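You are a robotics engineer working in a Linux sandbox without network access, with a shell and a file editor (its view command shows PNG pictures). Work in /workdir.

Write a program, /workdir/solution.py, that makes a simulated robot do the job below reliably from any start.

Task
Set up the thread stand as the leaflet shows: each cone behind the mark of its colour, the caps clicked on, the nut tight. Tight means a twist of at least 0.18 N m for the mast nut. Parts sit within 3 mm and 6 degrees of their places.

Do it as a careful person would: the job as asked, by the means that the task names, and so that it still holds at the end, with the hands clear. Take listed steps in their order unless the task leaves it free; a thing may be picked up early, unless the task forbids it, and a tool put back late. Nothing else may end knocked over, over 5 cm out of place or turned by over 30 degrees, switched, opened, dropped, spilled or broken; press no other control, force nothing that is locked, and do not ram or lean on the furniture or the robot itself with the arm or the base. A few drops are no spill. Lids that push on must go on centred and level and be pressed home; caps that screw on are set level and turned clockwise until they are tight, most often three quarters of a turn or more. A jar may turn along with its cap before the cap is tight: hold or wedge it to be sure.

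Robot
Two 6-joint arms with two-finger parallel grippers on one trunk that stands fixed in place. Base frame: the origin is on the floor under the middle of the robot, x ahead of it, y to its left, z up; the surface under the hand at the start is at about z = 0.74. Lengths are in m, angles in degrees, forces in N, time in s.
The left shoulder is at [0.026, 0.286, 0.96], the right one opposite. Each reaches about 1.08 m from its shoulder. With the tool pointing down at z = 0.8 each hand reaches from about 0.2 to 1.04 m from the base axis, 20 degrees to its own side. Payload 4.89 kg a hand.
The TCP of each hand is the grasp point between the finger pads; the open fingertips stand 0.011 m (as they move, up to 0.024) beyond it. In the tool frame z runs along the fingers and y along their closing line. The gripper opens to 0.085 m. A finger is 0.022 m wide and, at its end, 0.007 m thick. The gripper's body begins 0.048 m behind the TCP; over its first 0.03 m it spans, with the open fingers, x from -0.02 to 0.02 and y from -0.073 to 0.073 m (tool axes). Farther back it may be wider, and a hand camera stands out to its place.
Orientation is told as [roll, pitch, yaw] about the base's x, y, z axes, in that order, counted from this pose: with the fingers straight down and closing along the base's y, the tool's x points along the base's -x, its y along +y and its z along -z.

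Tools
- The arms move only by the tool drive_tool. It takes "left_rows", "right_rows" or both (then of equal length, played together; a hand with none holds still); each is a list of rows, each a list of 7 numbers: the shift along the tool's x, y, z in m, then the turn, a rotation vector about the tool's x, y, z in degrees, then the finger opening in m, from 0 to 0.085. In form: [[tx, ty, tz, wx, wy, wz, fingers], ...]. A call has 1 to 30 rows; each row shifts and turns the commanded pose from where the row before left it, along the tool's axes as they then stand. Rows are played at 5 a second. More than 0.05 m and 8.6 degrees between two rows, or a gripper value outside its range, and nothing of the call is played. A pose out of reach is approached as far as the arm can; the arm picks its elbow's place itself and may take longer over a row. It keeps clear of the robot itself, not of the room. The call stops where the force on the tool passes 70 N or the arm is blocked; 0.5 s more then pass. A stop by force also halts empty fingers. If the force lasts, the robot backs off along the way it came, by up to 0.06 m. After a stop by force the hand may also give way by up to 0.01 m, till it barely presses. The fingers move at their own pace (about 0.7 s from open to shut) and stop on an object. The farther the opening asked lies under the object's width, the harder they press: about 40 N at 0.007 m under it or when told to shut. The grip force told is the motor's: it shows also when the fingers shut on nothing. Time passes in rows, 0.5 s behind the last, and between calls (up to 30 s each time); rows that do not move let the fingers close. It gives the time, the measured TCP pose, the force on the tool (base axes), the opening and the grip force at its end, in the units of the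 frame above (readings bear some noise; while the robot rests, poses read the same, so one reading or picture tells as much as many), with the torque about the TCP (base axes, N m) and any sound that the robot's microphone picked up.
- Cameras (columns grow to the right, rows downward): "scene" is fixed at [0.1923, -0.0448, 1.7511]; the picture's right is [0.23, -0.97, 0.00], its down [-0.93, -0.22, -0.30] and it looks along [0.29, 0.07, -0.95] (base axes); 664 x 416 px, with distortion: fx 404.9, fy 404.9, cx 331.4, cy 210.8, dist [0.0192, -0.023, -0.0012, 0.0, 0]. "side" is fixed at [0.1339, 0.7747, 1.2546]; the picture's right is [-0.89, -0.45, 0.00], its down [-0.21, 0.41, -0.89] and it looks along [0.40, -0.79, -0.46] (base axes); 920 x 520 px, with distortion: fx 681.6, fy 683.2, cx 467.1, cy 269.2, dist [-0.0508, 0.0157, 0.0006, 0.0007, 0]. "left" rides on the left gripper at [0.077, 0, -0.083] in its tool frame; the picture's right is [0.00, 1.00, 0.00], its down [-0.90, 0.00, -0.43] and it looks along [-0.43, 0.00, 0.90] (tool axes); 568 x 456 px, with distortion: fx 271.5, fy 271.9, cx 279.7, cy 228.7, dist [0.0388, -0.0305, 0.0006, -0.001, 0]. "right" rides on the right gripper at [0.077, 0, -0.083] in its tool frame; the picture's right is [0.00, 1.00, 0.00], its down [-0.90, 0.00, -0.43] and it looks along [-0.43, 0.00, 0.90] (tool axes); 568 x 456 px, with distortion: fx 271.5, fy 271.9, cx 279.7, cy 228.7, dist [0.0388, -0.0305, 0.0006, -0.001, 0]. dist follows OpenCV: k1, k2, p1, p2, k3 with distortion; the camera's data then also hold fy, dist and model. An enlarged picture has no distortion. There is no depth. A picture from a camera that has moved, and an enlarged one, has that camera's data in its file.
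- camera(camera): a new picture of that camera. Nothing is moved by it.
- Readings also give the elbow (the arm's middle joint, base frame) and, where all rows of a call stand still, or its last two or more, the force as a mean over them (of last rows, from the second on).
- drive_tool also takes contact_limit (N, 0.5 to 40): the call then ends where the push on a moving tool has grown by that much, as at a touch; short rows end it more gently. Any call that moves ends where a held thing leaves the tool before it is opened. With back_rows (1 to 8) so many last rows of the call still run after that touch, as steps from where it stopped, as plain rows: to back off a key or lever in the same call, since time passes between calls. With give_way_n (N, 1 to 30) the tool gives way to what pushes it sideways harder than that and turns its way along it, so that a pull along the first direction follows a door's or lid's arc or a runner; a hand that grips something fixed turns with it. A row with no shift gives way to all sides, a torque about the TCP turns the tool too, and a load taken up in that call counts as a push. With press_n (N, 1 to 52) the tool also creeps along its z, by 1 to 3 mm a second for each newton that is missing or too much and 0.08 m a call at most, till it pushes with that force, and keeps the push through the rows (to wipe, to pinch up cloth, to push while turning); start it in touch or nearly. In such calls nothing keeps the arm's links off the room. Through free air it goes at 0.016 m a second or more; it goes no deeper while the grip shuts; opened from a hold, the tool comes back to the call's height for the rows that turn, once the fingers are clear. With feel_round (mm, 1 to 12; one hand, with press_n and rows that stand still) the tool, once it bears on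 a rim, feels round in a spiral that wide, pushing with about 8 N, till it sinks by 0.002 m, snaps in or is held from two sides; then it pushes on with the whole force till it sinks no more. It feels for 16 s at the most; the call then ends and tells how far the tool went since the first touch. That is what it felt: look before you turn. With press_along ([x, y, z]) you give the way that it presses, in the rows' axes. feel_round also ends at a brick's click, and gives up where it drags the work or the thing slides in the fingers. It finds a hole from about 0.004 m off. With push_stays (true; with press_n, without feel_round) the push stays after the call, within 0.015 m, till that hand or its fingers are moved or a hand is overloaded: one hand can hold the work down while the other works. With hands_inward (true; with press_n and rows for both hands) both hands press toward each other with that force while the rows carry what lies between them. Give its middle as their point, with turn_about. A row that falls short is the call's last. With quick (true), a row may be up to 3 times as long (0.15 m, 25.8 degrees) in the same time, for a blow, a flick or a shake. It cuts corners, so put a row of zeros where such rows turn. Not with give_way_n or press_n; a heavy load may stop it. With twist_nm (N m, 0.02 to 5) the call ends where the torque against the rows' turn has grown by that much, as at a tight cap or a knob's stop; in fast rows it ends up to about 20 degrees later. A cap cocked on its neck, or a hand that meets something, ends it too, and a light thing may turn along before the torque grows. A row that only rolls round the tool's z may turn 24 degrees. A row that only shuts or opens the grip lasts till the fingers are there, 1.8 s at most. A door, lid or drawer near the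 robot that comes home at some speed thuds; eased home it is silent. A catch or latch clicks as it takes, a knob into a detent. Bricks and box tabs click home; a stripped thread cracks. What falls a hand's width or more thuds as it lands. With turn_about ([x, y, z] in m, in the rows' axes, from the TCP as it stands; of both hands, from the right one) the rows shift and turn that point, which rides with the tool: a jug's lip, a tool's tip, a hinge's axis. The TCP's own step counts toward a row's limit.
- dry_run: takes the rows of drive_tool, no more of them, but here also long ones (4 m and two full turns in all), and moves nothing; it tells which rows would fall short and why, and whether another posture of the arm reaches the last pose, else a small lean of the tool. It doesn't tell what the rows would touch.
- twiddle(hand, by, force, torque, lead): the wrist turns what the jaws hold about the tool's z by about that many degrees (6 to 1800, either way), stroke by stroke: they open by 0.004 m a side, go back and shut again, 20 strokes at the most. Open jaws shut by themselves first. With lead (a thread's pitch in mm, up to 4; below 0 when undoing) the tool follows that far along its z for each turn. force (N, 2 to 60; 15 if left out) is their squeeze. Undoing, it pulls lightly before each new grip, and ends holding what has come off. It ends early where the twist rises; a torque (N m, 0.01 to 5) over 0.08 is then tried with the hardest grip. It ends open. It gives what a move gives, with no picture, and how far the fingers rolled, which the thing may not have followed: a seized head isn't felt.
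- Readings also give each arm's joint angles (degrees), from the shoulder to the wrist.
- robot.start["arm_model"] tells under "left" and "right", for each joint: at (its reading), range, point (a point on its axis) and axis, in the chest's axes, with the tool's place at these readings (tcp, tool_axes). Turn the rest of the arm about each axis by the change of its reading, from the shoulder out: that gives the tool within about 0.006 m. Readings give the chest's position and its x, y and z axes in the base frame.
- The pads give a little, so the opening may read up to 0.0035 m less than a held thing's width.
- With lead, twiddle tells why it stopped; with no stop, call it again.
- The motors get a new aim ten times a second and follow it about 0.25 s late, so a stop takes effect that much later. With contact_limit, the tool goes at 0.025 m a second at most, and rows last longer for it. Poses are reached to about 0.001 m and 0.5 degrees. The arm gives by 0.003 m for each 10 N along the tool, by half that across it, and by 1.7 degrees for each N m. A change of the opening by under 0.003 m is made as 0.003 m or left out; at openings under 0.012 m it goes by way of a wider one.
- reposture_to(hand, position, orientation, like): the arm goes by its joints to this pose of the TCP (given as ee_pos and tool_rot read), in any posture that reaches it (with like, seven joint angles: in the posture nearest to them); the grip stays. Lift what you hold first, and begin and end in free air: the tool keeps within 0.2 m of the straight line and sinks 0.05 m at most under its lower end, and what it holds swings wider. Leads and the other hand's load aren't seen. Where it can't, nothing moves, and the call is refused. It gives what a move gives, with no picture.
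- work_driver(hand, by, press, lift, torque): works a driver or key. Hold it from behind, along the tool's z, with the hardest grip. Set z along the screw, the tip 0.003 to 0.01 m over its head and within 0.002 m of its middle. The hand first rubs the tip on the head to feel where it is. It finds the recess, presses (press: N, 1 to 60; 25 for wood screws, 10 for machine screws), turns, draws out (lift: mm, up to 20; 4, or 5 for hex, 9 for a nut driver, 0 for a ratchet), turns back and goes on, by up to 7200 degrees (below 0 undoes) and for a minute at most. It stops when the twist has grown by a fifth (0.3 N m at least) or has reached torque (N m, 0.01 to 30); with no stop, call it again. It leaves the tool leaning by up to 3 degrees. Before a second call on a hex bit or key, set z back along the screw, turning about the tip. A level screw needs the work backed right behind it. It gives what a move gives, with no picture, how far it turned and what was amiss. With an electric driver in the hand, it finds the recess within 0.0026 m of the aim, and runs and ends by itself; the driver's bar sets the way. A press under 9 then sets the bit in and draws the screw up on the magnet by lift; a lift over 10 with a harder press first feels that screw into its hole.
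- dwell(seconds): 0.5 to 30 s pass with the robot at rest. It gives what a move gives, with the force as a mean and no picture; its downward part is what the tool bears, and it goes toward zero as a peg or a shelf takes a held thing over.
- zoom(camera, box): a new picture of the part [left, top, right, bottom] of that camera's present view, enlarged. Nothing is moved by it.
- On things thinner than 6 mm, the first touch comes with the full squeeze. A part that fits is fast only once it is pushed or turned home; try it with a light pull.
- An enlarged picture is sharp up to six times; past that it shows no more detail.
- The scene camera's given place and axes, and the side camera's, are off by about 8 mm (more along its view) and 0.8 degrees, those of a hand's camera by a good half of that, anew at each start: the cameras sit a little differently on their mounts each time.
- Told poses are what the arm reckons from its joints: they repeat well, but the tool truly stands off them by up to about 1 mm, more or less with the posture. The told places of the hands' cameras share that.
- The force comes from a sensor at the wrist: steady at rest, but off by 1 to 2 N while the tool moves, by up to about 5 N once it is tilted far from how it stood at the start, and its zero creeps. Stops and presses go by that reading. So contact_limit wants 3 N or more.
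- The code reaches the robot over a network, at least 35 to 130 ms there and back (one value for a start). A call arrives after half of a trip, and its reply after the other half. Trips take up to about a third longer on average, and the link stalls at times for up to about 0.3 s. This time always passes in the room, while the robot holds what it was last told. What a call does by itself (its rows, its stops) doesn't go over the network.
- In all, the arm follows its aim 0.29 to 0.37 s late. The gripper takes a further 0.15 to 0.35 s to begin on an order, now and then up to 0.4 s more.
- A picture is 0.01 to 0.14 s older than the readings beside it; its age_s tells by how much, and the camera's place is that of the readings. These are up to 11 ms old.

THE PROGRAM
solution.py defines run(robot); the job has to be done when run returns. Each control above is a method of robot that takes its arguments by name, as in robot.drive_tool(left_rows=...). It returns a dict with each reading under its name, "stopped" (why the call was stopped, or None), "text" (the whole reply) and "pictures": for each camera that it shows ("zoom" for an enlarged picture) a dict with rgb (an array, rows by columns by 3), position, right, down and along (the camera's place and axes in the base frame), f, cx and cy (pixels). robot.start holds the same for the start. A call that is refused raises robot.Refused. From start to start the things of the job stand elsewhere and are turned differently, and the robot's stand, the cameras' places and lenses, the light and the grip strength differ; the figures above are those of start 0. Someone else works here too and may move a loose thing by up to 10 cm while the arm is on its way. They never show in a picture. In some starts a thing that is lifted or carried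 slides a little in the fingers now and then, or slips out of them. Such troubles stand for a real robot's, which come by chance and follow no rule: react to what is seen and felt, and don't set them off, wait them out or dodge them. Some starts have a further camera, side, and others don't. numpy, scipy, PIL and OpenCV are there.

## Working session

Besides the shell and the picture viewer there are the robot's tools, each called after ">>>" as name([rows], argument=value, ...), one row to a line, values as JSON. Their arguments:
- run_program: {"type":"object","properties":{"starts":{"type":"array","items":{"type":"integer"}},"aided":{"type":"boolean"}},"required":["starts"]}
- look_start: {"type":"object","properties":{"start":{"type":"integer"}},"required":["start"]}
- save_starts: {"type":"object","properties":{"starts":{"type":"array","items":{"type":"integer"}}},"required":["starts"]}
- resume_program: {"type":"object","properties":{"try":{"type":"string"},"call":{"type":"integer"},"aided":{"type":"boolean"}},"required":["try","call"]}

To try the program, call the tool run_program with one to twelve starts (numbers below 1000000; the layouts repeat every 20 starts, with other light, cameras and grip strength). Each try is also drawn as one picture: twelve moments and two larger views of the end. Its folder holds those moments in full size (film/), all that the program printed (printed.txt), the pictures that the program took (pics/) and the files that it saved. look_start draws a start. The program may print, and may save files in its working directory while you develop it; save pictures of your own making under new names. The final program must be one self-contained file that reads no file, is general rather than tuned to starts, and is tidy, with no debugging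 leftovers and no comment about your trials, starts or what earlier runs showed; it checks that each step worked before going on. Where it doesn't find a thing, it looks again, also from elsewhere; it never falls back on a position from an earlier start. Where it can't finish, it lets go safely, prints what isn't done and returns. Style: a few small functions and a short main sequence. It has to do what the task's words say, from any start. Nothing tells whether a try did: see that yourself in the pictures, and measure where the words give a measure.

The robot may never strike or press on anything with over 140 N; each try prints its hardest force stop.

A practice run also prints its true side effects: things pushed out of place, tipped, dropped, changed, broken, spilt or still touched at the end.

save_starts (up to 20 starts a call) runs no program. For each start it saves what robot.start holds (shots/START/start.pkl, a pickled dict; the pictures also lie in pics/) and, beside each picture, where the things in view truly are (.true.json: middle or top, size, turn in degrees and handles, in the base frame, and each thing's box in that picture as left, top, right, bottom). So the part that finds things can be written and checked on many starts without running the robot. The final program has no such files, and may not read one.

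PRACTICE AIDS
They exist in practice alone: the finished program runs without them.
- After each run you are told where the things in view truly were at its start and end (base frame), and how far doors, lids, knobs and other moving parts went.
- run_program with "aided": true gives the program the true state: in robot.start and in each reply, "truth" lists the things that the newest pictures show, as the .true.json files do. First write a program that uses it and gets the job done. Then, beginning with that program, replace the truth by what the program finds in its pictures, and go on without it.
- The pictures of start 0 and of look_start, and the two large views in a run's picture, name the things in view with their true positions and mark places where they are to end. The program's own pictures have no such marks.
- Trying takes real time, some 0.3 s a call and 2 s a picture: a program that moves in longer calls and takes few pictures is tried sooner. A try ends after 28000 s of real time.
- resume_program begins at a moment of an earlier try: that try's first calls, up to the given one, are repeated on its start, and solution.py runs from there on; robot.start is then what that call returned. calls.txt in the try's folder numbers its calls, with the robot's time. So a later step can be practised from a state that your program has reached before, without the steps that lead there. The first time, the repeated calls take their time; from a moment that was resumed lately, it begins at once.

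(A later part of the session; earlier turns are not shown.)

```bash
cd /workdir; cat dev/d_arm.py dev/e_bench.py
```

```text
# ---------------------------------------------------------------- the arms

class Setback(Exception):
    """Something went wrong that may be tried again."""


DOWN = np.diag([-1.0, 1, -1, 1])
WIDE_OPEN, MOST_YAW, NEAREST = 0.085, 118, 0.23


def tool_pose(position, yaw=0, lean=0):
    """Fingers down; a lean lays the hand over toward its yaw and so raises the camera."""
    return frame(position, UP * yaw) @ frame(turn=(0, lean, 0)) @ DOWN


def yaw_of(tool):
    return heading(tool @ DOWN)


def rows_between(start, goal, opening, stride):
    """Rows of drive_tool for a straight move; the wrist never turns through the back."""
    turns = np.array([turn_of(start @ DOWN), turn_of(goal @ DOWN)])
    count = int(max(np.linalg.norm(goal[:3, 3] - start[:3, 3]) / 0.045, np.linalg.norm(turns[1] - turns[0]) / 8) / stride) + 1
    poses = [frame((1 - t) * start[:3, 3] + t * goal[:3, 3], (1 - t) * turns[0] + t * turns[1]) @ DOWN
             for t in np.linspace(0, 1, count + 1)]
    steps = [inv(a) @ b for a, b in zip(poses, poses[1:])]
    return [[*step[:3, 3].tolist(), *turn_of(step).tolist(), float(opening)] for step in steps]


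class Arm:
    """One arm with its gripper and its camera."""

    def __init__(self, robot, name, side):
        self.robot, self.name, self.side = robot, name, side
        self.shoulder = np.array([0.06, side * 0.42, 0.96])
        self.read(robot.start)
        self.opening = WIDE_OPEN
        picture = robot.start["pictures"][name]
        self.lens = View(picture, self.pose, carry(inv(self.pose), picture["position"]))
        self.mount, self.mount_error = inv(self.pose) @ self.lens.told, np.eye(4)
        self.kind = self.held = None
        self.clicked = False

    def read(self, reply):
        self.pose = frame(reply[self.name + "_ee_pos"])
        self.pose[:3, :3] = Rotation.from_euler("xyz", reply[self.name + "_tool_rot"], degrees=True).as_matrix() @ DOWN[:3, :3]
        self.gap = min(reply[self.name + "_finger_gap"], WIDE_OPEN)
        self.reply = reply

    def wrist_joints(self, tool):
        """Where the wrist's three joints would lie, from the hand inward."""
        last = carry(tool, [0, 0, -WRIST])
        across = unit(np.cross(UP, last - self.shoulder))
        second = last - 0.1 * unit(np.cross(tool[:3, 2], across))
        return last, second, second + 0.127 * self.side * across

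    def overreach(self, tool):
        """How far the pose lies too far out, too near the trunk or the other arm, and the level way back into reach."""
        last, second, _ = np.array(self.wrist_joints(tool)) - self.shoulder
        beyond = np.linalg.norm(second[:2]) - np.sqrt(max(0.805 ** 2 - second[2] ** 2, 0))
        within, outward = NEAREST - np.linalg.norm(last[:2]), unit(last * (1, 1, 0))
        across = -self.side * last[1] - 0.63 - 0.8 * max(last[0] - 0.29, 0)
        return max((beyond, -outward), (within, outward), (across, np.array([0, self.side, 0])), key=lambda limit: limit[0])

    def pulled_in(self, tool):
        beyond, inward = self.overreach(tool)
        return shifted(tool, max(beyond, 0) * inward)

    def reaches(self, *goals):
        """Whether the arm can go through the poses."""
        return (all(self.overreach(goal)[0] < 0.03 for goal in goals) and
                "fall short" not in self.robot.dry_run(**{self.name + "_rows": self.rows(*goals, stride=6)})["text"])

    def bulk(self, tool, opening):
        """Points all over the gripper and the wrist's joints at that pose."""
        return np.vstack([carry(tool, gripper_skin(opening))] + [joint + WRIST_JOINT for joint in self.wrist_joints(tool)[1:]])

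    def play(self, rows, **options):
        """Plays rows and tells why they were stopped, if they were."""
        for first in range(0, len(rows), 30):
            self.read(self.robot.drive_tool(**{self.name + "_rows": rows[first:first + 30]}, **options))
            sounds = " ".join(line for line in self.reply["text"].splitlines() if line.startswith("heard"))
            self.clicked |= "snap" in sounds or "click" in sounds
            if self.reply["stopped"]:
                break
        return self.reply["stopped"]

    def still(self, count):
        return [[0.0] * 6 + [float(self.opening)]] * count

    def rows(self, *goals, stride=1):
        return [row for a, b in zip((self.pose, *goals), goals) for row in rows_between(a, b, self.opening, stride)]

    def move(self, *goals, slack=0.006):
        """Goes through the poses, in free air."""
        for way in (goals, goals[-1:], goals[-1:]):
            stopped = self.play(self.rows(*way) + self.still(2))
            self.check_hold()
            miss = np.linalg.norm(self.pose[:3, 3] - goals[-1][:3, 3])
            stopped = stopped or np.linalg.norm(self.reply[self.name + "_force"]) > 15
            if stopped or miss < 0.0025:
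                break
        if stopped or miss > slack:
            raise Setback(f"the {self.name} arm was held up")

    def feel_to(self, goal, touch):
        """Goes slowly to the pose and tells whether a push of `touch` newtons ended that early."""
        stopped = self.play(self.rows(goal), contact_limit=touch)
        self.check_hold()
        return bool(stopped)

    def lower(self, depth, touch):
        return self.feel_to(raised(self.pose, -depth), touch)

    def rise(self, height):
        self.move(self.pulled_in(raised(self.pose, max(height - self.pose[2, 3], 0))), slack=0.03)

    def press(self, force, rows=5, **options):
        self.play(self.still(rows), press_n=force, press_along=(-self.pose[2, :3]).tolist(), **options)
        self.check_hold()

    def roll(self, angle, lead=0, **options):
        """Turns the hand clockwise, sinking by `lead` a turn."""
        count = int(abs(angle) / 23.5) + 1
        return self.play([[0, 0, lead * angle / 360 / count, 0, 0, float(angle / count), self.opening]] * count, **options)

    def twist(self):
        return self.reply[self.name + "_ft_torque"][2]

    def fingers(self, opening):
        self.opening = float(np.clip(opening, 0, WIDE_OPEN))
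        self.play(self.still(1))

    def check_hold(self):
        if self.kind and self.gap < self.opening + 1.5 * MM:
            name, self.kind, self.held = self.kind.name, None, None
            raise Setback(f"the {name} left the fingers")

    def hang(self, tool):
        """How far the fingers, or what they hold, would stand below the TCP at that pose."""
        points = np.vstack([[0, 0, 0.03], carry(self.held, corners(self.kind.solids))]) if self.kind else [[0, 0, 0.03]]
        return max(0.03, tool[2, 3] - carry(tool, points)[:, 2].min())

    def view(self, picture, load=()):
        return View(picture, self.pose, self.mount[:3, 3], self.mount_error, [(gripper(self.gap), self.pose), *load])

    def load(self):
        return [(self.kind.solids, self.pose @ self.held)] if self.kind else []

    def look(self):
        return self.view(self.robot.camera(camera=self.name)["pictures"][self.name], self.load())

    def zoom(self, points):
        """An enlarged picture round the points."""
        wide = self.lens
        pixels = wide.pixels(carry(inv(self.pose @ self.mount @ self.mount_error), points))
        half = wide.size / 2 * np.clip(((np.ptp(pixels, axis=0) + 30) / wide.size).max(), 0.17, 1)
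        centre = np.clip((pixels.min(0) + pixels.max(0)) / 2, half, wide.size - half)
        box = [int(round(edge)) for edge in (*(centre - half), *(centre + half))]
        return self.view(self.robot.zoom(camera=self.name, box=box)["pictures"]["zoom"])


# ---------------------------------------------------------------- what is where

Part = namedtuple("Part", "kind pose score doubt")
LOOSE_KINDS = [*CONES.values(), CUSHION, HOLDER, CAP, RACK, BAR, NUT]
RACK_SPACE = [Box(110, 56, 0, 24), Box(86, 22, 0, 120)]
ELBOW_ROOM = 16 * MM
FOOTPRINT = np.vstack([circle(0, 0, radius, 0.005)[:, :3] for radius in np.arange(0.005, 0.06, 0.01)])
FUNNEL = np.vstack([circle(0, 0, radius, radius / 2 - 0.025, 90)[:, :3] for radius in np.arange(0.06, 0.2, 0.015)])


def centre(part):
    return hub(part.kind, part.pose)


def among(part, parts):
    return any(other is part for other in parts)


def clash(a, b):
    """Whether two finds would take up the same room."""
    return distance(a.kind.solids, a.pose, carry(b.pose, skin(b.kind.solids))).min() < -3.5 * MM


class Bench:
    """All that is known of the table: the stand, the leaflet, the loose parts and those fitted so far."""

    def __init__(self):
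        self.table, self.stand, self.leaflet, self.colours = TABLE_GUESS, None, None, None
        self.loose, self.fitted, self.places, self.doubtful = [], [], [], []
        self.surveys = 0
        self.begin_step()

    def begin_step(self):
        """stray: the kind that may have tumbled; fitter: the arm that has led it onto its mate; visits: (arm, place) pairs
        and grips: the tool's poses, of the tries to take it."""
        self.stray, self.fitter, self.visits, self.grips = None, None, [], []

    def on_stand(self):
        return [(kind.solids, self.stand @ seat) for kind, seat in self.fitted]

    def fixtures(self, *stand_solids):
        return self.on_stand() + [(stand_solids, self.stand), (LEAFLET, self.leaflet @ LEAFLET_LEAN)]

    def spaces(self, parts):
        return [(RACK_SPACE if part.kind is RACK else part.kind.solids, part.pose) for part in parts]

    def top(self):
        """The height that a carried thing has to clear."""
        return max([self.table + PIN_TOP * MM] + [carry(pose, corners(solids))[:, 2].max() for solids, pose in self.on_stand()])

    def crowding(self, clouds, *but):
        """For each cloud of points, how badly it intrudes on the room round other things (square millimetres)."""
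        things = self.spaces(part for part in self.loose if not among(part, but)) + self.fixtures(*STAND.solids, SLAB)
        points, owners = np.vstack(clouds), np.repeat(np.arange(len(clouds)), [len(cloud) for cloud in clouds])
        total = np.zeros(len(clouds))
        for solids, pose in things:
            bounds = carry(pose, corners(solids))
            near = np.flatnonzero(points[:, 2] < bounds[:, 2].max() + ELBOW_ROOM)
            for axis in (0, 1):
                near = near[np.abs(points[near, axis] - bounds[:, axis].mean()) < np.ptp(bounds[:, axis]) + ELBOW_ROOM]
            for group in [[solid] for solid in solids] if pose is self.stand else [solids]:
                worst = np.zeros(len(clouds))
                np.maximum.at(worst, owners[near], ELBOW_ROOM - distance(group, pose, points[near]))
                total += (worst / MM) ** 2
        return total

    def taken(self, view, kind, pose):
        """Whether a find is really a drawing on the leaflet, a piece of the stand or a piece of a cone."""
        cones = [part for part in self.loose if part.kind in CONES.values() and kind not in CONES.values()]
        return any(view.sample(view.silhouette(*cover), pose[:3, 3] + UP * 0.005)[0] for cover in self.spaces(cones) + self.fixtures(SLAB))

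    def gone(self, view, part):
        """Whether the view shows that the part's colour has left its place."""
        probes = outline_probes(view, part.kind, part.pose, centre(part)[2, 3])
        if probes is None or not view.inside(view.project(carry(part.pose, corners(part.kind.solids)))).all():
            return False
        spots = carry(part.pose, probes[0][1])
        bare, seen = view.sample(view.colours["table"], spots)
        return seen.mean() > 0.7 and bare.sum() > 0.6 * seen.sum()

    def sight_stand(self, view):
        """Refines the stand's pose by its edges."""
        stand, share = fit(view, STAND, self.stand, (2, 2, 0.3, 0.02, 0.02, 1), self.on_stand())
        if share > 0.55:
            self.stand = stand

    def follow_stand(self, view):
        """Finds the stand anew if it has left its place, and tells whether the view agrees with its pose."""
        if stand_gone(view, self.stand):
            score, stand = spot_moved_stand(view, self.stand, self.colours)
            if score > 0.45 and not stand_gone(view, stand):
                self.stand = stand
                self.sight_stand(view)
        return not stand_gone(view, self.stand)

    def strays(self, view):
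        """For each part of the stray kind in a wide picture, the (score, pose) pairs of how it may stand or lie."""
        if self.stray is None:
            return []
        lookalikes = [SLAB] if self.stray.colour in ("white", "grey") else MARKS
        known = self.spaces(part for part in self.loose if part.kind is not self.stray) + self.fixtures(*STAND.solids, *lookalikes)
        return list(spot_tumbled(view, self.stray, self.table, known + [(LEAFLET_FRINGE, self.leaflet @ LEAFLET_LEAN)]))

    def note(self, view, kind, score, pose):
        """Keeps a find, unless the same part has been seen better."""
        part = Part(kind, pose, score, apart(pose, view.pose) + 0.3 * view.eye[2])
        rivals = [other for other in self.loose if other.kind is kind and (apart(centre(other), centre(part)) < 0.024 or clash(other, part))]
        if all(part.doubt - part.score < other.doubt - other.score for other in rivals):
            self.forget(*rivals)
            self.loose.append(part)

    def observe(self, view):
        """Brings the loose parts and the stand up to date with a wide picture."""
        self.follow_stand(view)
        self.loose = [part._replace(doubt=part.doubt + 0.02) for part in self.loose if not self.gone(view, part)]
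        for kind in LOOSE_KINDS:
            for score, pose in spot(view, kind, self.table):
                if not self.taken(view, kind, pose):
                    self.note(view, kind, score, pose)
        for likely in self.strays(view):
            self.note(view, self.stray, *likely[0])

    def forget(self, *parts):
        self.loose = [other for other in self.loose if not among(other, parts)]

    def pin_down(self, part, *earlier):
        """Keeps a part that was measured from near, in place of earlier finds of it and of all that it rules out."""
        self.forget(*earlier, *(other for other in self.loose if other.kind is not RACK and clash(part, other)))
        self.loose.append(part)
        return part

    def free_places(self, arms):
        """The roomiest places near the hands that lie well within the arms' reach."""
        tools = [tool_pose(place + UP * 0.1) for place in self.places]
        strain = np.array([max(arm.overreach(tool)[0] for arm in arms) for tool in tools])
        way = np.array([min(apart(arm.pose, tool) for arm in arms) for tool in tools])
        near, around = (self.crowding([place + points for place in self.places]) for points in (FOOTPRINT, FUNNEL))
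        return self.places[np.argsort(30 * near + around + 20000 * np.maximum(strain + 0.08, 0) + 100 * way)[:8]]


def park(arm):
    aside = tool_pose([0.42, arm.side * 0.48, 1.1])
    if np.abs(arm.pose - aside).max() > 0.02:
        arm.rise(1.05)
        arm.opening = arm.opening if arm.kind else WIDE_OPEN
        arm.move(aside)


def overview(arm, bench):
    """Wide pictures of the arm's side of the table and of its middle, from other places each time."""
    views, shift = [], 0.04 * np.sin(bench.surveys * np.array([2.1, 1.3, 0]))
    for x, y, lean in ((0.42, 0.33, 10), (0.62, 0.32, 0), (0.8, 0.34, 0), (0.62, 0, 0), (0.45, 0, 0)):
        arm.move(tool_pose(shift + (x, arm.side * y, 1.1), 0, lean))
        views.append(arm.look())
    return views


def calibrate(arm, stand):
    """Looks at the stand from five sides to learn how the camera sits on the hand; gives the stand's pose and the views."""
    views = []
    for yaw, lean in ((0, 0), (-80, 0), (-40, 22), (40, 22), (80, 0)):
        target = carry(stand, [0, 0, SLAB_TOP * MM])
        tool = turned(tool_pose((0, 0, 0), yaw), lean * np.cross(unit((target - arm.shoulder) * (1, 1, 0)), UP))
        sight = carry(tool, [-0.3, 0, 0.95])
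        arm.move(arm.pulled_in(shifted(tool, target + sight * 0.29 / sight[2] - carry(tool, arm.mount[:3, 3]))))
        views.append(arm.look())
    arm.mount_error, stand, miss = calibration(views, [spot_stand(view, TABLE_GUESS, stand)[1] for view in views])
    if miss > 0.8:
        raise Setback("the views of the stand disagree")
    return stand, views


def grid_within(points, z):
    """Places that are surely on the table, since things stand on all sides of them."""
    (near, right, _), (far, left, _) = np.min(points, axis=0), np.max(points, axis=0)
    return np.array([(x, y, z) for x in np.linspace(near + 0.06, far - 0.05, 14) for y in np.linspace(right, left, 30)])


def get_bearings(arms, bench, attempt):
    """Surveys the table with both hands and calibrates their cameras."""
    overviews, close_views, heights, bench.surveys = [], [], [], attempt
    for arm in arms:
        park(arm)
    for arm in arms:
        views = overview(arm, bench)
        score, stand = max((spot_stand(view, TABLE_GUESS) for view in views), key=lambda found: found[0])
        if score < 0.5:
            raise Setback("the stand was not found")
        bench.stand, close = calibrate(arm, stand)
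        park(arm)
        for view in views:
            view.pose = view.told @ arm.mount_error
        overviews, close_views, heights = overviews + views, close, heights + [bench.stand[2, 3]]
    bench.table = np.mean(heights)
    bench.colours = mark_colours(close_views, bench.stand)
    bench.leaflet = spot_leaflet(overviews, bench.table)[1]
    for view in overviews:
        bench.observe(view)
    bench.places = grid_within([pose[:3, 3] for pose in (bench.stand, *(part.pose for part in bench.loose))], bench.table)


def search(arms, bench, kind):
    """Looks the table over again with both hands, also for parts of that kind that have tumbled."""
    bench.stray, bench.surveys = kind, bench.surveys + 1
    for arm in arms:
        park(arm)
    for arm in arms:
        for view in overview(arm, bench):
            bench.observe(view)
        park(arm)


def find_stand(arm, bench):
    """Looks down from several sides for a stand that has been moved."""
    for x, y in ((0.07, 0), (0.07, -0.12), (0.07, 0.12), (-0.03, 0), (0.17, 0)):
        arm.rise(1.1)
        arm.move(arm.pulled_in(tool_pose([bench.stand[0, 3] + x, bench.stand[1, 3] + y, 1.1])))
        if bench.follow_stand(arm.look()):
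            return
```

```bash
cd /workdir; sed -n 1,330p dev/f_job.py
```

```text
# ---------------------------------------------------------------- taking parts up and putting them down

Grip = namedtuple("Grip", "yaw lean opening near tool room cost")
MARGIN, TIGHT = 6 * MM, 280
LEANS, LEAN_RANGE = (0, 20, -20, 55, -40), (-42, 57)


class Hemmed(Setback):
    """A neighbour stands in the hand's way."""

    def __init__(self, neighbour):
        super().__init__(f"a {neighbour.kind.name} is in the way")
        self.neighbour = neighbour


def hang(kind):
    """How far the underside of a part that is held the usual way lies below the TCP."""
    return kind.tips * MM + fingertip(kind.width * MM)


def upright(pose):
    return tilt(pose) < 8


def endwise(held):
    """Whether the jaws hold the part by its two ends."""
    return abs(held[1, 2]) > 0.7


def upright_lean(held):
    """The hand's lean at which the held part is upright."""
    return 180 if endwise(held) else np.degrees(np.arctan2(held[0, 2], -held[2, 2]))


def awkward(kind, held):
    """Whether a part that is held so needs a new grip before it can be fitted."""
    return abs(upright_lean(held)) > 15 or held[2, 3] < hang(kind) - 6 * MM


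def standable(held):
    """Whether the wrist can turn the held part upright, or near enough for it to settle."""
    return LEAN_RANGE[0] - 22 < upright_lean(held) < LEAN_RANGE[1] + 22


def resting_lean(kind, held):
    """The hand's lean at which the held part would rest on the table: upright if it may be, else on its side."""
    if standable(held):
        return upright_lean(held)
    leans = [0] if endwise(held) else wrap(upright_lean(held) + np.array([-1, 1]) * kind.lying)
    return min(leans, key=lambda lean: abs(lean - np.mean(LEAN_RANGE)))


def grip_yaws(kind, pose, liked=0):
    """The hand's yaws at which the jaws close squarely on the part."""
    if kind.period:
        yaws = heading(pose, int(abs(pose[2, 1]) < 0.7)) + np.array([-90, 90])
    elif 8 < tilt(pose) < 172:
        yaws = heading(pose, 2) + np.arange(0, 360, 90 if kind in (HOLDER, CAP) else 180)
    else:
        yaws = liked + np.arange(0, 360, 15)
    return [yaw for yaw in wrap(yaws) if abs(yaw) < MOST_YAW]


def tool_on(kind, pose, yaw, lean):
    """The tool's pose that grips the part, with the fingertips clear of the table and of the part's own flange."""
    tip = fingertip(kind.width * MM)
    pad, floor = (kind.tips + 5, pose[2, 3] + kind.tips * MM) if upright(pose) else (kind.waist, lowest(kind, pose) + 2 * MM)
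    spot = middle(kind) if endwise(inv(tool_pose(UP, yaw)) @ pose) else UP * pad * MM
    tool = tool_pose(carry(pose, spot), yaw, lean) @ frame([4 * MM * np.sign(lean), 0, 5 * MM - tip])
    return raised(tool, max(floor - carry(tool, [[-0.011, 0, tip], [0.011, 0, tip]])[:, 2].min(), 0))


def drawn_back(kind, pose, tool):
    """The tool drawn back along the fingers until the part lies in full view before them."""
    return tool @ frame(UP * (carry(inv(tool) @ pose, corners(kind.solids))[:, 2].min() - 0.04))


def grip_options(arm, bench, kind, pose):
    """Each grip on the part, with the room that it takes and a cost for the further grips that it would need."""
    for yaw, lean in itertools.product(grip_yaws(kind, pose, yaw_of(arm.pose)), LEANS[:3] if upright(pose) else LEANS):
        tool = tool_on(kind, pose, yaw, lean)
        held, near = inv(tool) @ pose, drawn_back(kind, pose, tool)
        width = kind.width * MM if upright(pose) else np.ptp(carry(held, corners(kind.solids))[:, 1])
        opening, rest = round(width + 2 * MARGIN, 3), resting_lean(kind, held)
        passes = int(awkward(kind, held)) + int(not standable(held))
        tries = sum(apart(tool, other) < 0.015 and np.linalg.norm(turn_of(inv(other) @ tool)) < 25 for other in bench.grips)
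        cost = 130 * passes + 250 * tries + 3 * abs(rest - np.clip(rest, *LEAN_RANGE)) + 0.3 * abs(lean) + 0.1 * abs(yaw)
        room = np.vstack([arm.bulk(tool, opening), arm.bulk(near, opening), carry(tool, gripper_skin(kind.width * MM))])
        if arm.overreach(tool)[0] < 0.03:
            yield Grip(yaw, lean, opening, near, tool, room, cost)


def choose_grip(arm, bench, part, kind, pose):
    """The grip within reach that has the most room and needs the fewest further grips."""
    grips = list(grip_options(arm, bench, kind, pose))
    crowding = bench.crowding([grip.room for grip in grips], part) if grips else []
    for crowd, grip in sorted(zip(crowding, grips), key=lambda option: option[0] + option[1].cost):
        if arm.reaches(*route(arm, bench, grip.near), grip.tool):
            if crowd > TIGHT:
                blame_neighbour(bench, part, grip, crowd)
            if crowd < 3 * TIGHT:
                return grip
    raise Setback(f"the {arm.name} hand can't get at the {kind.name}")


def blame_neighbour(bench, part, grip, crowd):
    """Raises Hemmed if there is a loose part that takes much of the grip's room."""
    movable = [other for other in bench.loose if other is not part and other.kind not in (RACK, BAR)]
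    gains = [crowd - bench.crowding([grip.room], part, other)[0] for other in movable]
    if max(gains, default=0) > TIGHT / 2:
        raise Hemmed(movable[np.argmax(gains)])


def route(arm, bench, goal):
    """The way up over everything, across before the leaflet with the fingers down, and down to the goal."""
    plumb = [tool_pose(pose[:3, 3], yaw_of(pose)) for pose in (arm.pose, goal)]
    height = max(bench.top() + 0.02 + max(map(arm.hang, (arm.pose, *plumb, goal))), 0.93)
    start, *across, end = (raised(pose, max(height - pose[2, 3], 0)) for pose in (arm.pose, *plumb, goal))
    fronts = [shifted(pose, -bench.leaflet[:3, 0] * max(carry(inv(bench.leaflet), pose[:3, 3])[0], 0)) for pose in across]
    return [*map(arm.pulled_in, (start, *(fronts if apart(start, end) > 0.08 else []), end)), goal]


def travel(arm, bench, goal):
    arm.move(*route(arm, bench, arm.pulled_in(goal)))


def candidates(bench, kind):
    return [part for part in bench.loose if part.kind is kind or part.kind is RACK and kind in (FOOT, ROD)]


def stances(bench, view, part):
    """How a part may stand or lie, given the find: the mast's parts stand in the rack."""
    if part.kind is RACK:
        return [part.pose @ frame([side * RACK_HOLE * MM, 0, RACK_FLOOR * MM]) for side in (-1, 1)]
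    strays = [pose for likely in bench.strays(view) for _, pose in likely] if part.kind is bench.stray else []
    return [part.pose] + [pose for pose in strays if apart(hub(part.kind, pose), centre(part)) < 0.025]


def measure(arm, bench, part, kind, guesses, doubt):
    """The poses that the part may have by an enlarged picture, the likeliest first."""
    view = arm.zoom(np.vstack([carry(pose, corners(kind.solids)) for pose in guesses]))
    others, lean = ([(RACK.solids, part.pose)], 0.3) if part.kind is RACK else ([], 0.1)

    def fitted(pose):
        if upright(pose):
            return fit(view, kind, pose, (doubt, doubt, 0.7, lean, lean, doubt if kind.period else 0.01), others)
        for slack in (doubt, 1.5):
            pose, share = fit(view, kind, pose, (slack, slack, 1, slack / 2, slack / 2, slack), pivot=frame(hub(kind, pose)[:3, 3]))
        return pose, share - 0.03

    finds = distinct([fitted(pose)[::-1] for pose in guesses], 5)
    if finds[0][0] < 0.5:
        bench.forget(part)
        raise Setback(f"no {kind.name} where it seemed to be")
    return [pose for share, pose in finds if share > finds[0][0] - 0.2]


def centred(kind, held):
    """A part's pose in the tool frame once the jaws have centred it and lined it up with them."""
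    if endwise(held):
        return frame(hub(kind, held)[:3, 3] * (1, 0, 1), (-90 * np.sign(held[1, 2]), 0, 0)) @ frame(-middle(kind))
    spin = 90 if kind.period and abs(held[1, 0]) > 0.7 else 0
    return frame(held[:3, 3] * (1, 0, 1), (0, -upright_lean(held), 0)) @ DOWN @ frame(turn=UP * spin)


def inspect(arm, bench, known, kind):
    """Looks down on the part and gives it as it is now, with its likely poses."""
    arm.opening, bench.stray = WIDE_OPEN, bench.stray if upright(known.pose) else kind
    travel(arm, bench, tool_pose([*centre(known)[:2, 3], max(0.93, bench.top() + 0.05)], min(grip_yaws(kind, known.pose), key=abs)))
    view = arm.look()
    bench.observe(view)
    seen = [other for other in bench.loose if other.kind is known.kind and apart(centre(other), centre(known)) < 0.05]
    if not seen:
        raise Setback(f"the {kind.name} has been moved")
    part = max(seen, key=lambda other: other.score - other.doubt - 5 * apart(centre(other), centre(known)))
    poses = measure(arm, bench, part, kind, stances(bench, view, part), 5)
    return part if part.kind is RACK else bench.pin_down(part._replace(pose=poses[0]), part, known), poses


def topple(arm, bench, part):
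    """Takes a flat part that stands on its edge by its top, leans it toward the side with more room and lets it lie down."""
    foot, thickness = frame([*centre(part)[:2, 3], bench.table]), 2 * middle(part.kind)[2]
    tool = foot @ tool_pose(UP * (part.kind.width * MM + fingertip(thickness) - 0.007), wrap(heading(part.pose, 2) + 90, 180))
    leanings = [raised(foot @ frame(turn=angle * tool[:3, 0]) @ inv(foot) @ tool, 0.012) for angle in (-42, 42)]
    crowding = bench.crowding([arm.bulk(leaning, thickness) for leaning in leanings], part)
    leaning = leanings[np.argmin(crowding + [10000 * max(arm.overreach(leaning)[0], 0) for leaning in leanings])]
    arm.opening = thickness + 2 * MARGIN
    travel(arm, bench, raised(tool, 0.025))
    if arm.reaches(tool, leaning) and not arm.feel_to(tool, 5):
        arm.fingers(0)
        arm.move(raised(tool, 0.012))
        arm.feel_to(leaning, 6)
        arm.lower(0.012, 4)
        arm.fingers(thickness + 0.004)
        arm.move(arm.pose @ frame(UP * -0.04))
        arm.move(tool_pose(arm.pose[:3, 3] + UP * 0.03, yaw_of(tool)))
    bench.forget(part)
    raise Setback(f"the {part.kind.name} stood on its edge")


def approach(arm, bench, part, kind, poses):
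    """Brings the open fingers before the part; gives the grip and the part's pose as seen from there."""
    for _ in range(3):
        if not kind.lying and 60 < tilt(poses[0]) < 120:
            topple(arm, bench, bench.pin_down(part._replace(pose=poses[0]), part))
        grip = choose_grip(arm, bench, part, kind, poses[0])
        arm.opening = grip.opening
        arm.move(*route(arm, bench, grip.near))
        planned, poses = poses[0], measure(arm, bench, part, kind, poses, 2)
        if planned[:3, 2] @ poses[0][:3, 2] > 0.9:
            return grip, poses[0]
    raise Setback(f"it is not clear how the {kind.name} lies")


def pick(arm, bench, part, kind):
    """Looks at the part from above, then from near, and grips it."""
    part, poses = inspect(arm, bench, part, kind)
    grip, pose = approach(arm, bench, part, kind, poses)
    tool = tool_on(kind, pose, grip.yaw + min(wrap(np.array(grip_yaws(kind, pose, grip.yaw)) - grip.yaw, 180), key=abs), grip.lean)
    bench.grips.append(tool)
    arm.move(drawn_back(kind, pose, tool) @ frame(UP * 0.01))
    if arm.feel_to(tool, 5):
        raise Setback(f"the fingers met something on the way to the {kind.name}")
    arm.fingers((kind.width - kind.squeeze) * MM)
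    if not (kind.width - min(kind.squeeze - 1.5, 9)) * MM < arm.gap < grip.opening - 1.5 * MARGIN:
        arm.fingers(grip.opening)
        raise Setback(f"the fingers missed the {kind.name}")
    if part.kind is not RACK:
        bench.forget(part)
    arm.kind, arm.held = kind, centred(kind, inv(arm.pose) @ pose)


def sight_held(arm):
    """Measures how the part sits in the fingers; it may have slid."""
    kind, guess = arm.kind, arm.pose @ arm.held
    view = arm.zoom(carry(guess, np.clip(corners(kind.solids), -0.065, (0.065, 0.065, 1))))
    squash = np.diag([1, (arm.gap / MM + 0.5) / CUSHION.width if kind is CUSHION else 1, 1, 1])
    pads, best = arm.pose @ frame(UP * (fingertip(arm.gap) - 8 * MM)), 0
    for spread in ((0.5, 0.3, 0.6, 0.3, 0.6, 0.3), (2, 0.3, 3, 0.5, 4, 0.3), (4, 0.5, 6, 1, 10, 0.3)):
        pose, share = fit(view, kind, guess @ squash, spread, pivot=pads)
        if share > best + 0.08:
            arm.held, best = inv(arm.pose) @ pose @ inv(squash), share


def let_go(arm, bench):
    width, arm.kind, arm.held = max(arm.kind.width * MM, arm.gap), None, None
    arm.fingers(width + 2 * MARGIN)
    arm.rise(max(bench.top(), arm.pose[2, 3] - 0.01) + 0.06)


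def landing(arm, place, yaw):
    """The tool's pose that stands the held part on the place, or lays it there if the wrist can't turn it upright."""
    tool = tool_pose(place, yaw, np.clip(resting_lean(arm.kind, arm.held), *LEAN_RANGE))
    part, tips = tool @ arm.held, carry(tool, [[x, 0, fingertip(arm.gap)] for x in (-0.011, 0.011)])
    return shifted(tool, place - [*hub(arm.kind, part)[:2, 3], min(lowest(arm.kind, part), *tips[:, 2])])


def put_down(arm, bench, users):
    """Sets the held part down on a free place that the arms `users` reach; a place where that fails is not used again."""
    options = list(itertools.product(bench.free_places(users), (-105, -90, -75, 75, 90, 105)))
    tools = [landing(arm, *option) for option in options]
    costs = bench.crowding([np.vstack([arm.bulk(tool, WIDE_OPEN), carry(tool @ arm.held, skin(arm.kind.solids))]) for tool in tools])
    strain = np.array([max(arm.overreach(raised(tool, rise))[0] for rise in (0, 0.2)) for tool in tools])
    for i in np.argsort(costs + 2 * np.arange(len(costs)) + 10000 * np.maximum(strain + 0.06, 0)):
        if arm.reaches(*route(arm, bench, raised(tools[i], 0.05)), tools[i]):
            break
    else:
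        raise Setback(f"there is no place for the {arm.kind.name}")
    all_places, bench.places = bench.places, bench.places[np.linalg.norm(bench.places - options[i][0], axis=1) > 0.05]
    arm.rise(arm.pose[2, 3] + 0.03)
    arm.move(*route(arm, bench, raised(tools[i], 0.05)))
    sight_held(arm)
    tool = landing(arm, *options[i])
    arm.move(raised(tool, 0.025))
    arm.feel_to(raised(tool, -0.007), 4)
    if arm.pose[2, 3] > tool[2, 3] + 0.006:
        raise Setback(f"something lies under the {arm.kind.name}")
    bench.places = all_places
    bench.loose.append(Part(arm.kind, settled(arm.kind, arm.pose @ arm.held, bench.table), 1.5, 1.5))
    let_go(arm, bench)


def settled(kind, pose, floor):
    """How a part comes to rest that is let go on the table."""
    return frame([*pose[:2, 3], floor], UP * heading(pose)) if tilt(pose) < 30 else stood(kind, pose, floor)


# ---------------------------------------------------------------- fitting parts

# seat: the part's place in the stand's frame; mate: what it goes onto or into; entry: how far above the seat the two
# first meet.
Step = namedtuple("Step", "number kind seat mate entry")
NUT_LEAD, NUT_TWIST, STROKE_YAW, MAST_PLAY = 1 * MM, 0.25, 112, 9


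def steps(colours):
    """The leaflet's steps in their order."""
    layers = [([CUSHION] * 4, 14), ([HOLDER] * 4, 23), ([CONES[colour] for colour in colours], 23), ([CAP] * 4, 109)]
    on_pins = [(kind, x, z, PIN_END, PIN_TOP) for kinds, z in layers for kind, x in zip(kinds, PIN_X)]
    mast = [(FOOT, 0, 14, SOCKET, SOCKET_TOP), (ROD, 0, 94, FOOT_HEAD, 116), (BAR, 0, 188, SPIGOT, 197), (NUT, 0, 199, STUD, 210)]
    return [Step(number, kind, frame(MM * np.array([x, PIN_Y, z])), mate, (mate_top - z) * MM)
            for number, (kind, x, z, mate, mate_top) in enumerate(on_pins + mast)]


def tool_for(arm, seat, yaw):
    """The tool's pose that puts the held part upright on the seat."""
    spin = heading(seat) + 180 * round(wrap(yaw - heading(seat)) / 180) if arm.kind.period else yaw
    return frame(seat[:3, 3], UP * spin) @ inv(arm.held)


def free_way(arm, step):
    """How far down its mate the part can be led before the pin would reach the palm."""
    return min(step.entry, arm.held[2, 3] + PALM - 0.004)


def fitting_yaw(arm, bench, step):
    """The hand's yaw with the most room on the stand, with the camera outward if it may be."""
    end = raised(bench.stand @ step.seat, step.entry - free_way(arm, step))
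    inward = wrap(heading(bench.stand) + (180 if step.seat[0, 3] > 0 else 0))
    yaws = np.array(grip_yaws(arm.kind, end, inward))
    hand = gripper_skin(arm.kind.width * MM + 2 * MARGIN)
    costs = bench.crowding([carry(tool_for(arm, end, yaw), hand[np.hypot(*hand[:, :2].T) > 0.014]) for yaw in yaws])
    return yaws[np.argmin(costs + 0.1 * np.abs(yaws - inward))]


def look_beside(arm, bench, step, yaw):
    """Brings the held part beside its mate, clear of the camera's sight, and gives a wide picture from there."""
    seat = bench.stand @ step.seat
```

```bash
cd /workdir; sed -n 330,600p dev/f_job.py; cat dev/z_debug.py; cat dev/build.sh
```

```text
    seat = bench.stand @ step.seat
    beside = raised(tool_for(arm, seat, yaw), bench.top() + 0.015 - seat[2, 3]) @ frame([-0.035, 0, 0])
    travel(arm, bench, shifted(beside, -0.075 * bench.stand[:3, 1] * (arm.kind is BAR)))
    return arm.look()


def sight_mate(arm, bench, step, yaw):
    """Measures the stand, the held part and its mate's top."""
    view = look_beside(arm, bench, step, yaw)
    if stand_gone(view, bench.stand):
        find_stand(arm, bench)
        view = look_beside(arm, bench, step, yaw)
    bench.sight_stand(view)
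    sight_held(arm)
    if awkward(arm.kind, arm.held):
        raise Setback(f"the {arm.kind.name} has turned in the fingers")
    top = raised(bench.stand @ step.seat, step.entry)
    view = arm.zoom(carry(top, corners([Box(30, 30, -25, 15)])))
    fixed = step.mate in (PIN_END, SOCKET)
    spread = (0.7, 0.7, 0.4, 0.05, 0.05, 0.05) if fixed else (1.5, 1.5, 0.7, 0.7, 0.7, 2)
    measured, share = fit(view, step.mate, top, spread, (bench.on_stand() if fixed else []) + arm.load())
    return measured if share > 0.5 else top


def enter(arm, bench, step):
    """Leads the held part onto its mate, and gives the tool's height at which it is home."""
    yaw = fitting_yaw(arm, bench, step)
    top = sight_mate(arm, bench, step, yaw)
    over, way = tool_for(arm, top, yaw), free_way(arm, step)
    arm.move(raised(over, arm.pose[2, 3] - over[2, 3]), raised(over, 0.016))
    arm.move(shifted(arm.pose, top[:3, 3] + UP * 0.004 - carry(arm.pose, arm.held[:3, 3])))
    touch, least = (4, 0.0025) if arm.kind is NUT else (12, min(0.4 * step.entry, 0.01))
    missed_before, bench.fitter = bench.fitter, arm
    met = arm.lower(arm.pose[2, 3] - over[2, 3] + way, touch)
    if missed_before and over[2, 3] - arm.pose[2, 3] < least:
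        arm.press(9, feel_round=4)
        met = arm.lower(arm.pose[2, 3] - over[2, 3] + way, touch)
    if over[2, 3] - arm.pose[2, 3] < least or arm.kind is NUT and not met:
        raise Setback(f"the {arm.kind.name} missed the {step.mate.name}")
    return over[2, 3] - step.entry


def click_on(arm):
    """Presses the cap until it is heard to snap on, and tells whether it did."""
    for rows in (6, 15, 30):
        if not arm.clicked:
            arm.press(52, rows)
    return arm.clicked


def push_home(arm, home):
    for force in (15, 30, 50):
        arm.press(force)
        if arm.pose[2, 3] < home + 0.001:
            return
    raise Setback(f"the {arm.kind.name} does not go home")


def steady_bar(helper, bar):
    """Straddles one end of the guide bar, leaning outward, so that it stays parallel to the base."""
    yaw = min(grip_yaws(BAR, bar), key=lambda yaw: helper.side * yaw)
    fork = tool_pose(carry(bar, [0, 0, 0.005]), yaw) @ frame([0.12, 0, 0], (0, -50, 0)) @ frame([0, 0, -0.01])
    helper.opening = 0.06
    helper.move(raised(fork @ frame([0, 0, -0.06]), 0.06), fork @ frame([0, 0, -0.04]), fork)
    helper.fingers(BAR.width * MM + 0.002)


def tighten(arm, slack):
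    """Turns the gripped nut in small steps and tells whether the twist rose for good; `slack` is the reading without load."""
    twists = []
    for _ in range(26):
        arm.roll(8)
        twists.append(arm.twist() - slack)
        if twists[-1] > 1.5 * NUT_TWIST or min(twists[-2:]) > NUT_TWIST and len(twists) > 1:
            return True
    return np.median(twists[-6:]) > 0.85 * NUT_TWIST


def run_down(arm, bench, grip):
    """Turns the nut stroke by stroke until it is snug, then tight, and tells whether it got so."""
    snug = False
    for _ in range(24):
        arm.fingers(NUT.width * MM + 1.5 * MARGIN)
        arm.roll(yaw_of(arm.pose) - STROKE_YAW)
        arm.move(tool_pose(grip, STROKE_YAW))
        slack = arm.twist()
        arm.fingers(0)
        if arm.gap < NUT.width * MM - 0.003:
            bench.fitter = None
            raise Setback("the nut is not on the stud")
        if snug and tighten(arm, slack):
            return True
        snug = arm.roll(yaw_of(arm.pose) + STROKE_YAW, NUT_LEAD, twist_nm=0.1)
    return False


def screw_down(arm, helper, bench, step):
    """Screws the nut on while the other hand steadies the bar."""
    grip = carry(bench.stand @ step.seat, UP * hang(NUT))
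    arm.move(tool_pose(grip + UP * 0.04, yaw_of(arm.pose)))
    try:
        steady_bar(helper, turned(bench.stand @ bench.fitted[step.number - 1][1], UP * MAST_PLAY / 4))
        if not run_down(arm, bench, grip):
            bench.doubtful.append("the nut did not get tight")
    finally:
        arm.fingers(NUT.width * MM + 2 * MARGIN)
        helper.fingers(0.06)
        helper.move(helper.pose @ frame([0, 0, -0.05]))
        park(helper)
        arm.rise(grip[2] + 0.05)


def seated(arm, bench, step):
    """Whether the part is seen in its place, from the hand's side or else from another."""
    seat = bench.stand @ step.seat
    for swing in (0, 40, -80):
        if swing:
            arm.move(tool_pose(arm.pose[:3, 3], yaw_of(arm.pose) - swing * np.sign(yaw_of(arm.pose))))
        view = arm.zoom(carry(seat, corners(step.kind.solids)))
        pose, share = fit(view, step.kind, seat, (1.5, 1.5, 2, 1, 1, 1.5 if step.kind.period else 0.01), bench.on_stand())
        if share > 0.5 and np.linalg.norm(pose[:3, 3] - seat[:3, 3]) < 0.0035 and np.linalg.norm(turn_of(inv(seat) @ pose)) < 6:
            return True
    return False


# ---------------------------------------------------------------- the job

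def partner(arms, arm):
    return arms[arm is arms[0]]


def over_seat(bench, step):
    return tool_pose(carry(bench.stand @ step.seat, UP * (step.entry + hang(step.kind) + 0.01)))


def take(arms, bench, step):
    """The arm best placed for it takes up the likeliest part, tumbled ones first, or else what stands in its way."""
    def effort(part, arm):
        to_part, to_seat = (arm.overreach(tool)[0] for tool in (tool_pose(centre(part)[:3, 3] + UP * 0.1), over_seat(bench, step)))
        tries = sum(other is arm and apart(place, centre(part)) < 0.03 for other, place in bench.visits)
        way = 0.02 * (apart(part.pose, bench.stand @ step.seat) - arm.side * part.pose[1, 3])
        return (30 * max(to_part, 0) + 0.5 * (to_seat > 0) + max(to_part, to_seat, -0.1) + way
                + 0.3 * (tries + (part.kind is RACK)) + 0.2 * upright(part.pose) - part.score)

    if not candidates(bench, step.kind):
        raise Setback(f"no {step.kind.name} was found")
    part, arm = min(itertools.product(candidates(bench, step.kind), arms), key=lambda pair: effort(*pair))
    bench.visits.append((arm, centre(part)))
    park(partner(arms, arm))
    try:
        pick(arm, bench, part, step.kind)
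    except Hemmed as hemmed:
        pick(arm, bench, hemmed.neighbour, hemmed.neighbour.kind)
    return arm


def fetch(arms, bench, step):
    """The arm that holds the step's part ready; by way of the table it is stood up, or passed to the other hand."""
    for _ in range(6):
        arm = next((arm for arm in arms if arm.kind), None) or take(arms, bench, step)
        mine, other = (hand.overreach(over_seat(bench, step))[0] for hand in (arm, partner(arms, arm)))
        if arm.kind is not step.kind or mine > max(other, 0):
            put_down(arm, bench, arms)
        elif awkward(arm.kind, arm.held):
            put_down(arm, bench, [arm])
        else:
            return arm
    raise Setback(f"no good grip on the {step.kind.name} was had")


def install(arm, bench, step):
    """Puts the held part on its mate, presses it home where it is a push fit, and lets go."""
    arm.clicked = False
    home = enter(arm, bench, step)
    if step.kind is CAP and not click_on(arm):
        bench.doubtful.append("a cap was not heard to click")
    if step.kind in (FOOT, ROD, BAR):
        push_home(arm, home)
    let_go(arm, bench)


def confirm(arms, bench, step):
    """Counts the step as done, unless its part is not in its place but lies about."""
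    in_place = seated(bench.fitter, bench, step)
    bench.fitted[step.number:] = [(step.kind, step.seat)]
    if not in_place:
        search(arms, bench, step.kind)
        needed = sum(later.kind is step.kind for later in steps(bench.colours)[step.number + 1:])
        if sum(part.kind is step.kind and part.score > 0.65 for part in bench.loose) > needed:
            bench.fitted, bench.fitter = bench.fitted[:-1], None
            raise Setback(f"the {step.kind.name} is not in its place")
        bench.doubtful.append(f"a {step.kind.name} was not seen to sit right")


def assemble(arms, bench, step, attempt):
    """One step of the leaflet, or what is left of it after a setback."""
    holding = any(arm.kind for arm in arms)
    if attempt == 0:
        bench.begin_step()
    elif not holding and not bench.fitter:
        search(arms, bench, step.kind)
    if holding or not bench.fitter:
        install(fetch(arms, bench, step), bench, step)
    if step.kind is NUT:
        screw_down(bench.fitter, partner(arms, bench.fitter), bench, step)
    confirm(arms, bench, step)


def persist(arms, bench, action, *arguments):
    """Repeats the action after setbacks, with the hands drawn up first."""
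    for attempt in range(14):
        try:
            for arm in arms if attempt else []:
                arm.rise(bench.top() + 0.025 + arm.hang(arm.pose))
                if attempt % 3 == 0:
                    park(arm)
            return action(arms, bench, *arguments, attempt)
        except (Setback, arms[0].robot.Refused) as setback:
            print("Setback:", setback)
    raise Setback("too many setbacks")


def withdraw(arms, bench, attempt):
    for arm in arms:
        if arm.kind:
            put_down(arm, bench, [arm])
        park(arm)


def run(robot):
    arms, bench = [Arm(robot, "left", 1), Arm(robot, "right", -1)], Bench()
    with contextlib.suppress(Setback):
        persist(arms, bench, get_bearings)
        for step in steps(bench.colours):
            persist(arms, bench, assemble, step)
    with contextlib.suppress(Setback):
        persist(arms, bench, withdraw)
    undone = [f"{step.kind.name} not fitted" for step in steps(bench.colours or THREAD_COLOURS)[len(bench.fitted):]]
    print("; ".join(undone + bench.doubtful) or "The thread stand is set up.")


# ======================= DEV ONLY =======================
import pickle, time, traceback, os
from PIL import Image
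np.set_printoptions(precision=2, suppress=True, linewidth=200)
_LOG = open("log.txt", "w"); _N = [0]; _CAL = [bool(RESUME)]; _T0 = time.time()
def log(*a):
    print(f"[{_N[0]}|{time.time()-_T0:.0f}s]", *a, file=_LOG, flush=True)
def pp(p): return f"({p[0,3]*1000:.1f},{p[1,3]*1000:.1f},{p[2,3]*1000:.1f}|{np.round(turn_of(p),1)})"
class _Robot:
    def __init__(s, r): s._r = r; s.start = r.start; s.Refused = r.Refused; s.truth = r.start.get("truth")
    def __getattr__(s, name):
        f = getattr(s._r, name)
        def call(**kw):
            _N[0] += 1
            if time.time() - _T0 > 2700: log("TIME CAP"); raise KeyboardInterrupt
            r = f(**kw)
            if r.get("truth"): s.truth = r["truth"]
            if name == "dry_run":
                if "fall short" in r["text"]: log("dry", r["text"][:150])
            elif name not in ("camera", "zoom"):
                h = kw.get("hand") or ("left" if "left_rows" in kw else "right")
                rows = kw.get(h + "_rows", [])
                opt = {k: v for k, v in kw.items() if not k.endswith("rows")}
                extra = [l for l in r["text"].split("\n") if not l.startswith(("left_", "right_", "chest", "time", "left joints", "right joints"))]
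                log("  ", name[:5], h[0], len(rows), opt or "", "t", r.get("time"), r.get(h + "_ee_pos"), r.get(h + "_tool_rot"), "F", r.get(h + "_force"),
                    "gap", r.get(h + "_finger_gap"), r.get(h + "_grip_force"), "Tq", r.get(h + "_ft_torque"), "STOP" if r["stopped"] else "", " / ".join(e for e in extra if e.strip() and not e.startswith("Played"))[:400])
            return r
        return call
_fit = fit; _QUIET = [False]; _BEST = {}
def fit(view, kind, guess, spread, *a, **k):
    views = [view]; pose, share = _fit(view, kind, guess, spread, *a, **k)
    others = k.get("others", a[0] if a else ())
    if kind is OPEN_PADS or (kind is STAND and not _CAL[0]): return pose, share
    if _QUIET[0]:
        log("   hyp %.2f tilt %.0f head %.0f" % (share, tilt(pose), heading(pose, 2)))
        if share <= _BEST.get(_N[0], 0): return pose, share
        _BEST[_N[0]] = share
    log("fit", kind.name, "share", round(float(share), 2), pp(pose), "d", pp(inv(guess) @ pose))
    v = views[-1]; im = v.rgb.copy()
    try:
        for u in v.project(carry(pose, visible_edges(v, kind, pose, others)[:, :3])):
            cv2.circle(im, tuple(int(x * 16) for x in u), 14, (255, 0, 255), -1, cv2.LINE_AA, 4)
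        tag = f"f{_N[0]:03d}{kind.name.split()[-1][:3]}"
        Image.fromarray(im).save(tag + ".jpg", quality=85)
        if KEEP:
            for v in views:
                for key in ("clear", "tones", "colours"): v.__dict__.pop(key, None)
            pickle.dump(([dict(v.__dict__, blockers=[([n for n, k in _ALL.items() if k.solids is b[0]] + [None])[0:1] + [b[1]] for b in v.blockers], gap=getattr(v, "gap", 0)) for v in views], kind.name, guess, spread, pose, share, [([n for n, k in _ALL.items() if k.solids is o[0]][0], o[1]) for o in others]), open(tag + ".pkl", "wb"))
    except Exception as e: log("drawfail", e)
    return pose, share
_move = Arm.move
def _m(self, *goals, **k):
    r = _move(self, *goals, **k)
    d, w = (self.pose[:3, 3] - goals[-1][:3, 3]) * 1000, turn_of(self.pose @ inv(goals[-1]))
    if np.abs(d).max() > 0.6 or np.abs(w).max() > 0.3: log("      off goal", np.round(d, 1), np.round(w, 1))
    return r
Arm.move = _m
_view = Arm.view
def _v(self, *a):
    v = _view(self, *a); v.gap = self.gap; return v
Arm.view = _v
def _trace(name):
    f = globals()[name]
    def g(*a, **k):
        log(">", name, *[getattr(x, "name", None) or getattr(getattr(x, "kind", None), "name", "") for x in a])
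        try: return f(*a, **k)
        except Setback as e:
            if not getattr(e, "seen", 0): log("SETBACK", e)
            e.seen = 1; raise
    globals()[name] = g
_ALL = {k.name: k for k in [*LOOSE_KINDS, FOOT, ROD, STAND]}
def _dump(arms, bench):
    return dict(arms=[{k: (v.name if k == "kind" and v else v) for k, v in a.__dict__.items() if k not in ("robot", "reply", "lens")} | dict(lens=dict(a.lens.__dict__, blockers=[])) for a in arms],
                bench=dict(bench.__dict__, stray=None, fitter=None, visits=[], grips=[], loose=[(p.kind.name, *p[1:]) for p in bench.loose], fitted=[(k.name, s) for k, s in bench.fitted]), n=_N[0])
def _restore(robot, S):
    arms = []
    for d in S["arms"]:
        a = Arm.__new__(Arm); a.__dict__.update(d); a.robot = robot; a.lens = View.__new__(View); a.lens.__dict__.update(d['lens']); a.kind = _ALL.get(a.kind); arms.append(a)
    b = Bench(); b.__dict__.update(S["bench"]); b.loose = [Part(_ALL[p[0]], *p[1:]) for p in b.loose]; b.fitted = [(_ALL[k], s) for k, s in b.fitted]
    _N[0] = S["n"]
    return arms, b
_assemble = assemble
def assemble(arms, bench, step, attempt):
    k = step.number; _CAL[0] = True
    if k >= STOP_AT: raise KeyboardInterrupt
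    pickle.dump(_dump(arms, bench), open(f"state{k:02d}{'_%d' % attempt if attempt else ''}.pkl", "wb"))
    log("==== STEP", k, step.kind.name, "try", attempt, "loose:", " ".join(f"{p.kind.name[:3]}{p.pose[0,3]*100:.0f},{p.pose[1,3]*100:.0f}{'' if upright(p.pose) else 'L'}" for p in bench.loose))
    return _assemble(arms, bench, step, attempt)
for _n in TRACE: _trace(_n)
_choose = choose_grip
def choose_grip(*a):
    t = time.time(); g = _choose(*a); log("grip", np.round(g[:3], 3), "crowd %.0f" % a[1].crowding([g.room], a[2])[0], "%.1fs" % (time.time() - t)); return g
_measure = measure
def measure(arm, bench, part, kind, guesses, doubt):
    _QUIET[0] = len(guesses) > 2
    try: ps = _measure(arm, bench, part, kind, guesses, doubt); p = ps[0]
    finally: _QUIET[0] = False
    log("measured", kind.name, len(guesses), "hub", np.round(hub(kind, p)[:3, 3] * 1000, 1), "tilt %.1f head %.1f" % (tilt(p), heading(p, 2)), _truth(arm.robot, hub(kind, p)))
    return ps
def _truth(robot, pose):
    if not robot.truth: return ""
    t = min((t for t in robot.truth if "centre" in t), key=lambda t: np.linalg.norm(np.array(t["centre"]) - pose[:3, 3]))
    return "TRUE " + str({k: v for k, v in t.items() if k not in ("box", "handles", "top")})
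def _drop(arm, bench, rng):
    kind, here = arm.kind, arm.pose[:3, 3]
    xy = here[:2] + unit(bench.stand[:2, 3] - here[:2]) * rng.uniform(0, 0.03) + rng.normal(0, 0.015, 2)
    if kind in (FOOT, ROD): xy = here[:2] + unit(here[:2] - bench.stand[:2, 3]) * 0.09
    lean = rng.choice([-35, 15, 50]) * (0.2 if kind is BAR else 1)
    travel(arm, bench, tool_pose([*xy, bench.table + hang(kind) + rng.uniform(0.06, 0.14)], yaw_of(arm.pose), lean))
    log("DROP", kind.name, pp(arm.pose)); o = arm.opening
    arm.fingers(WIDE_OPEN); arm.kind = arm.held = None
    raise Setback(f"the {kind.name} was let fall")
import builtins
def print(*a, **k):
    if k: return builtins.print(*a, **k)
    log("PRINT", *a)
    if "Setback" not in str(a[0]): builtins.print(str(" ".join(map(str, a)))[:120])
_run = run
def run(robot):
    global get_bearings, steps, Arm, Bench
    robot = _Robot(robot)
    try:
        if RESUME:
            arms, bench = _restore(robot, pickle.load(open(RESUME, "rb")))
            for step in steps(bench.colours)[len(bench.fitted):]: persist(arms, bench, assemble, step)
            withdraw(arms, bench, 0); print("The thread stand is set up.")
        else: _run(robot)
    except KeyboardInterrupt: pass
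    except Exception: log(traceback.format_exc()); print(traceback.format_exc()[-120:])
    log("END")
#!/bin/bash
# build.sh final | build.sh [STOP_AT [RESUME]]
cd /workdir
cat dev/a_geom.py dev/b_parts.py dev/c_vision.py dev/d_arm.py dev/e_bench.py dev/f_job.py > solution.py
if [ "$1" != final ]; then
 echo "STOP_AT=${1:-99}; RESUME='$2'; KEEP=${KEEP:-1}; TRACE=[n for n in 'pick enter calibrate seated screw_down put_down find_stand search take'.split() if n in globals()]" >> solution.py
 cat dev/z_debug.py >> solution.py
fi
python3 -c "import ast;ast.parse(open('solution.py').read())" && wc -l solution.py
```

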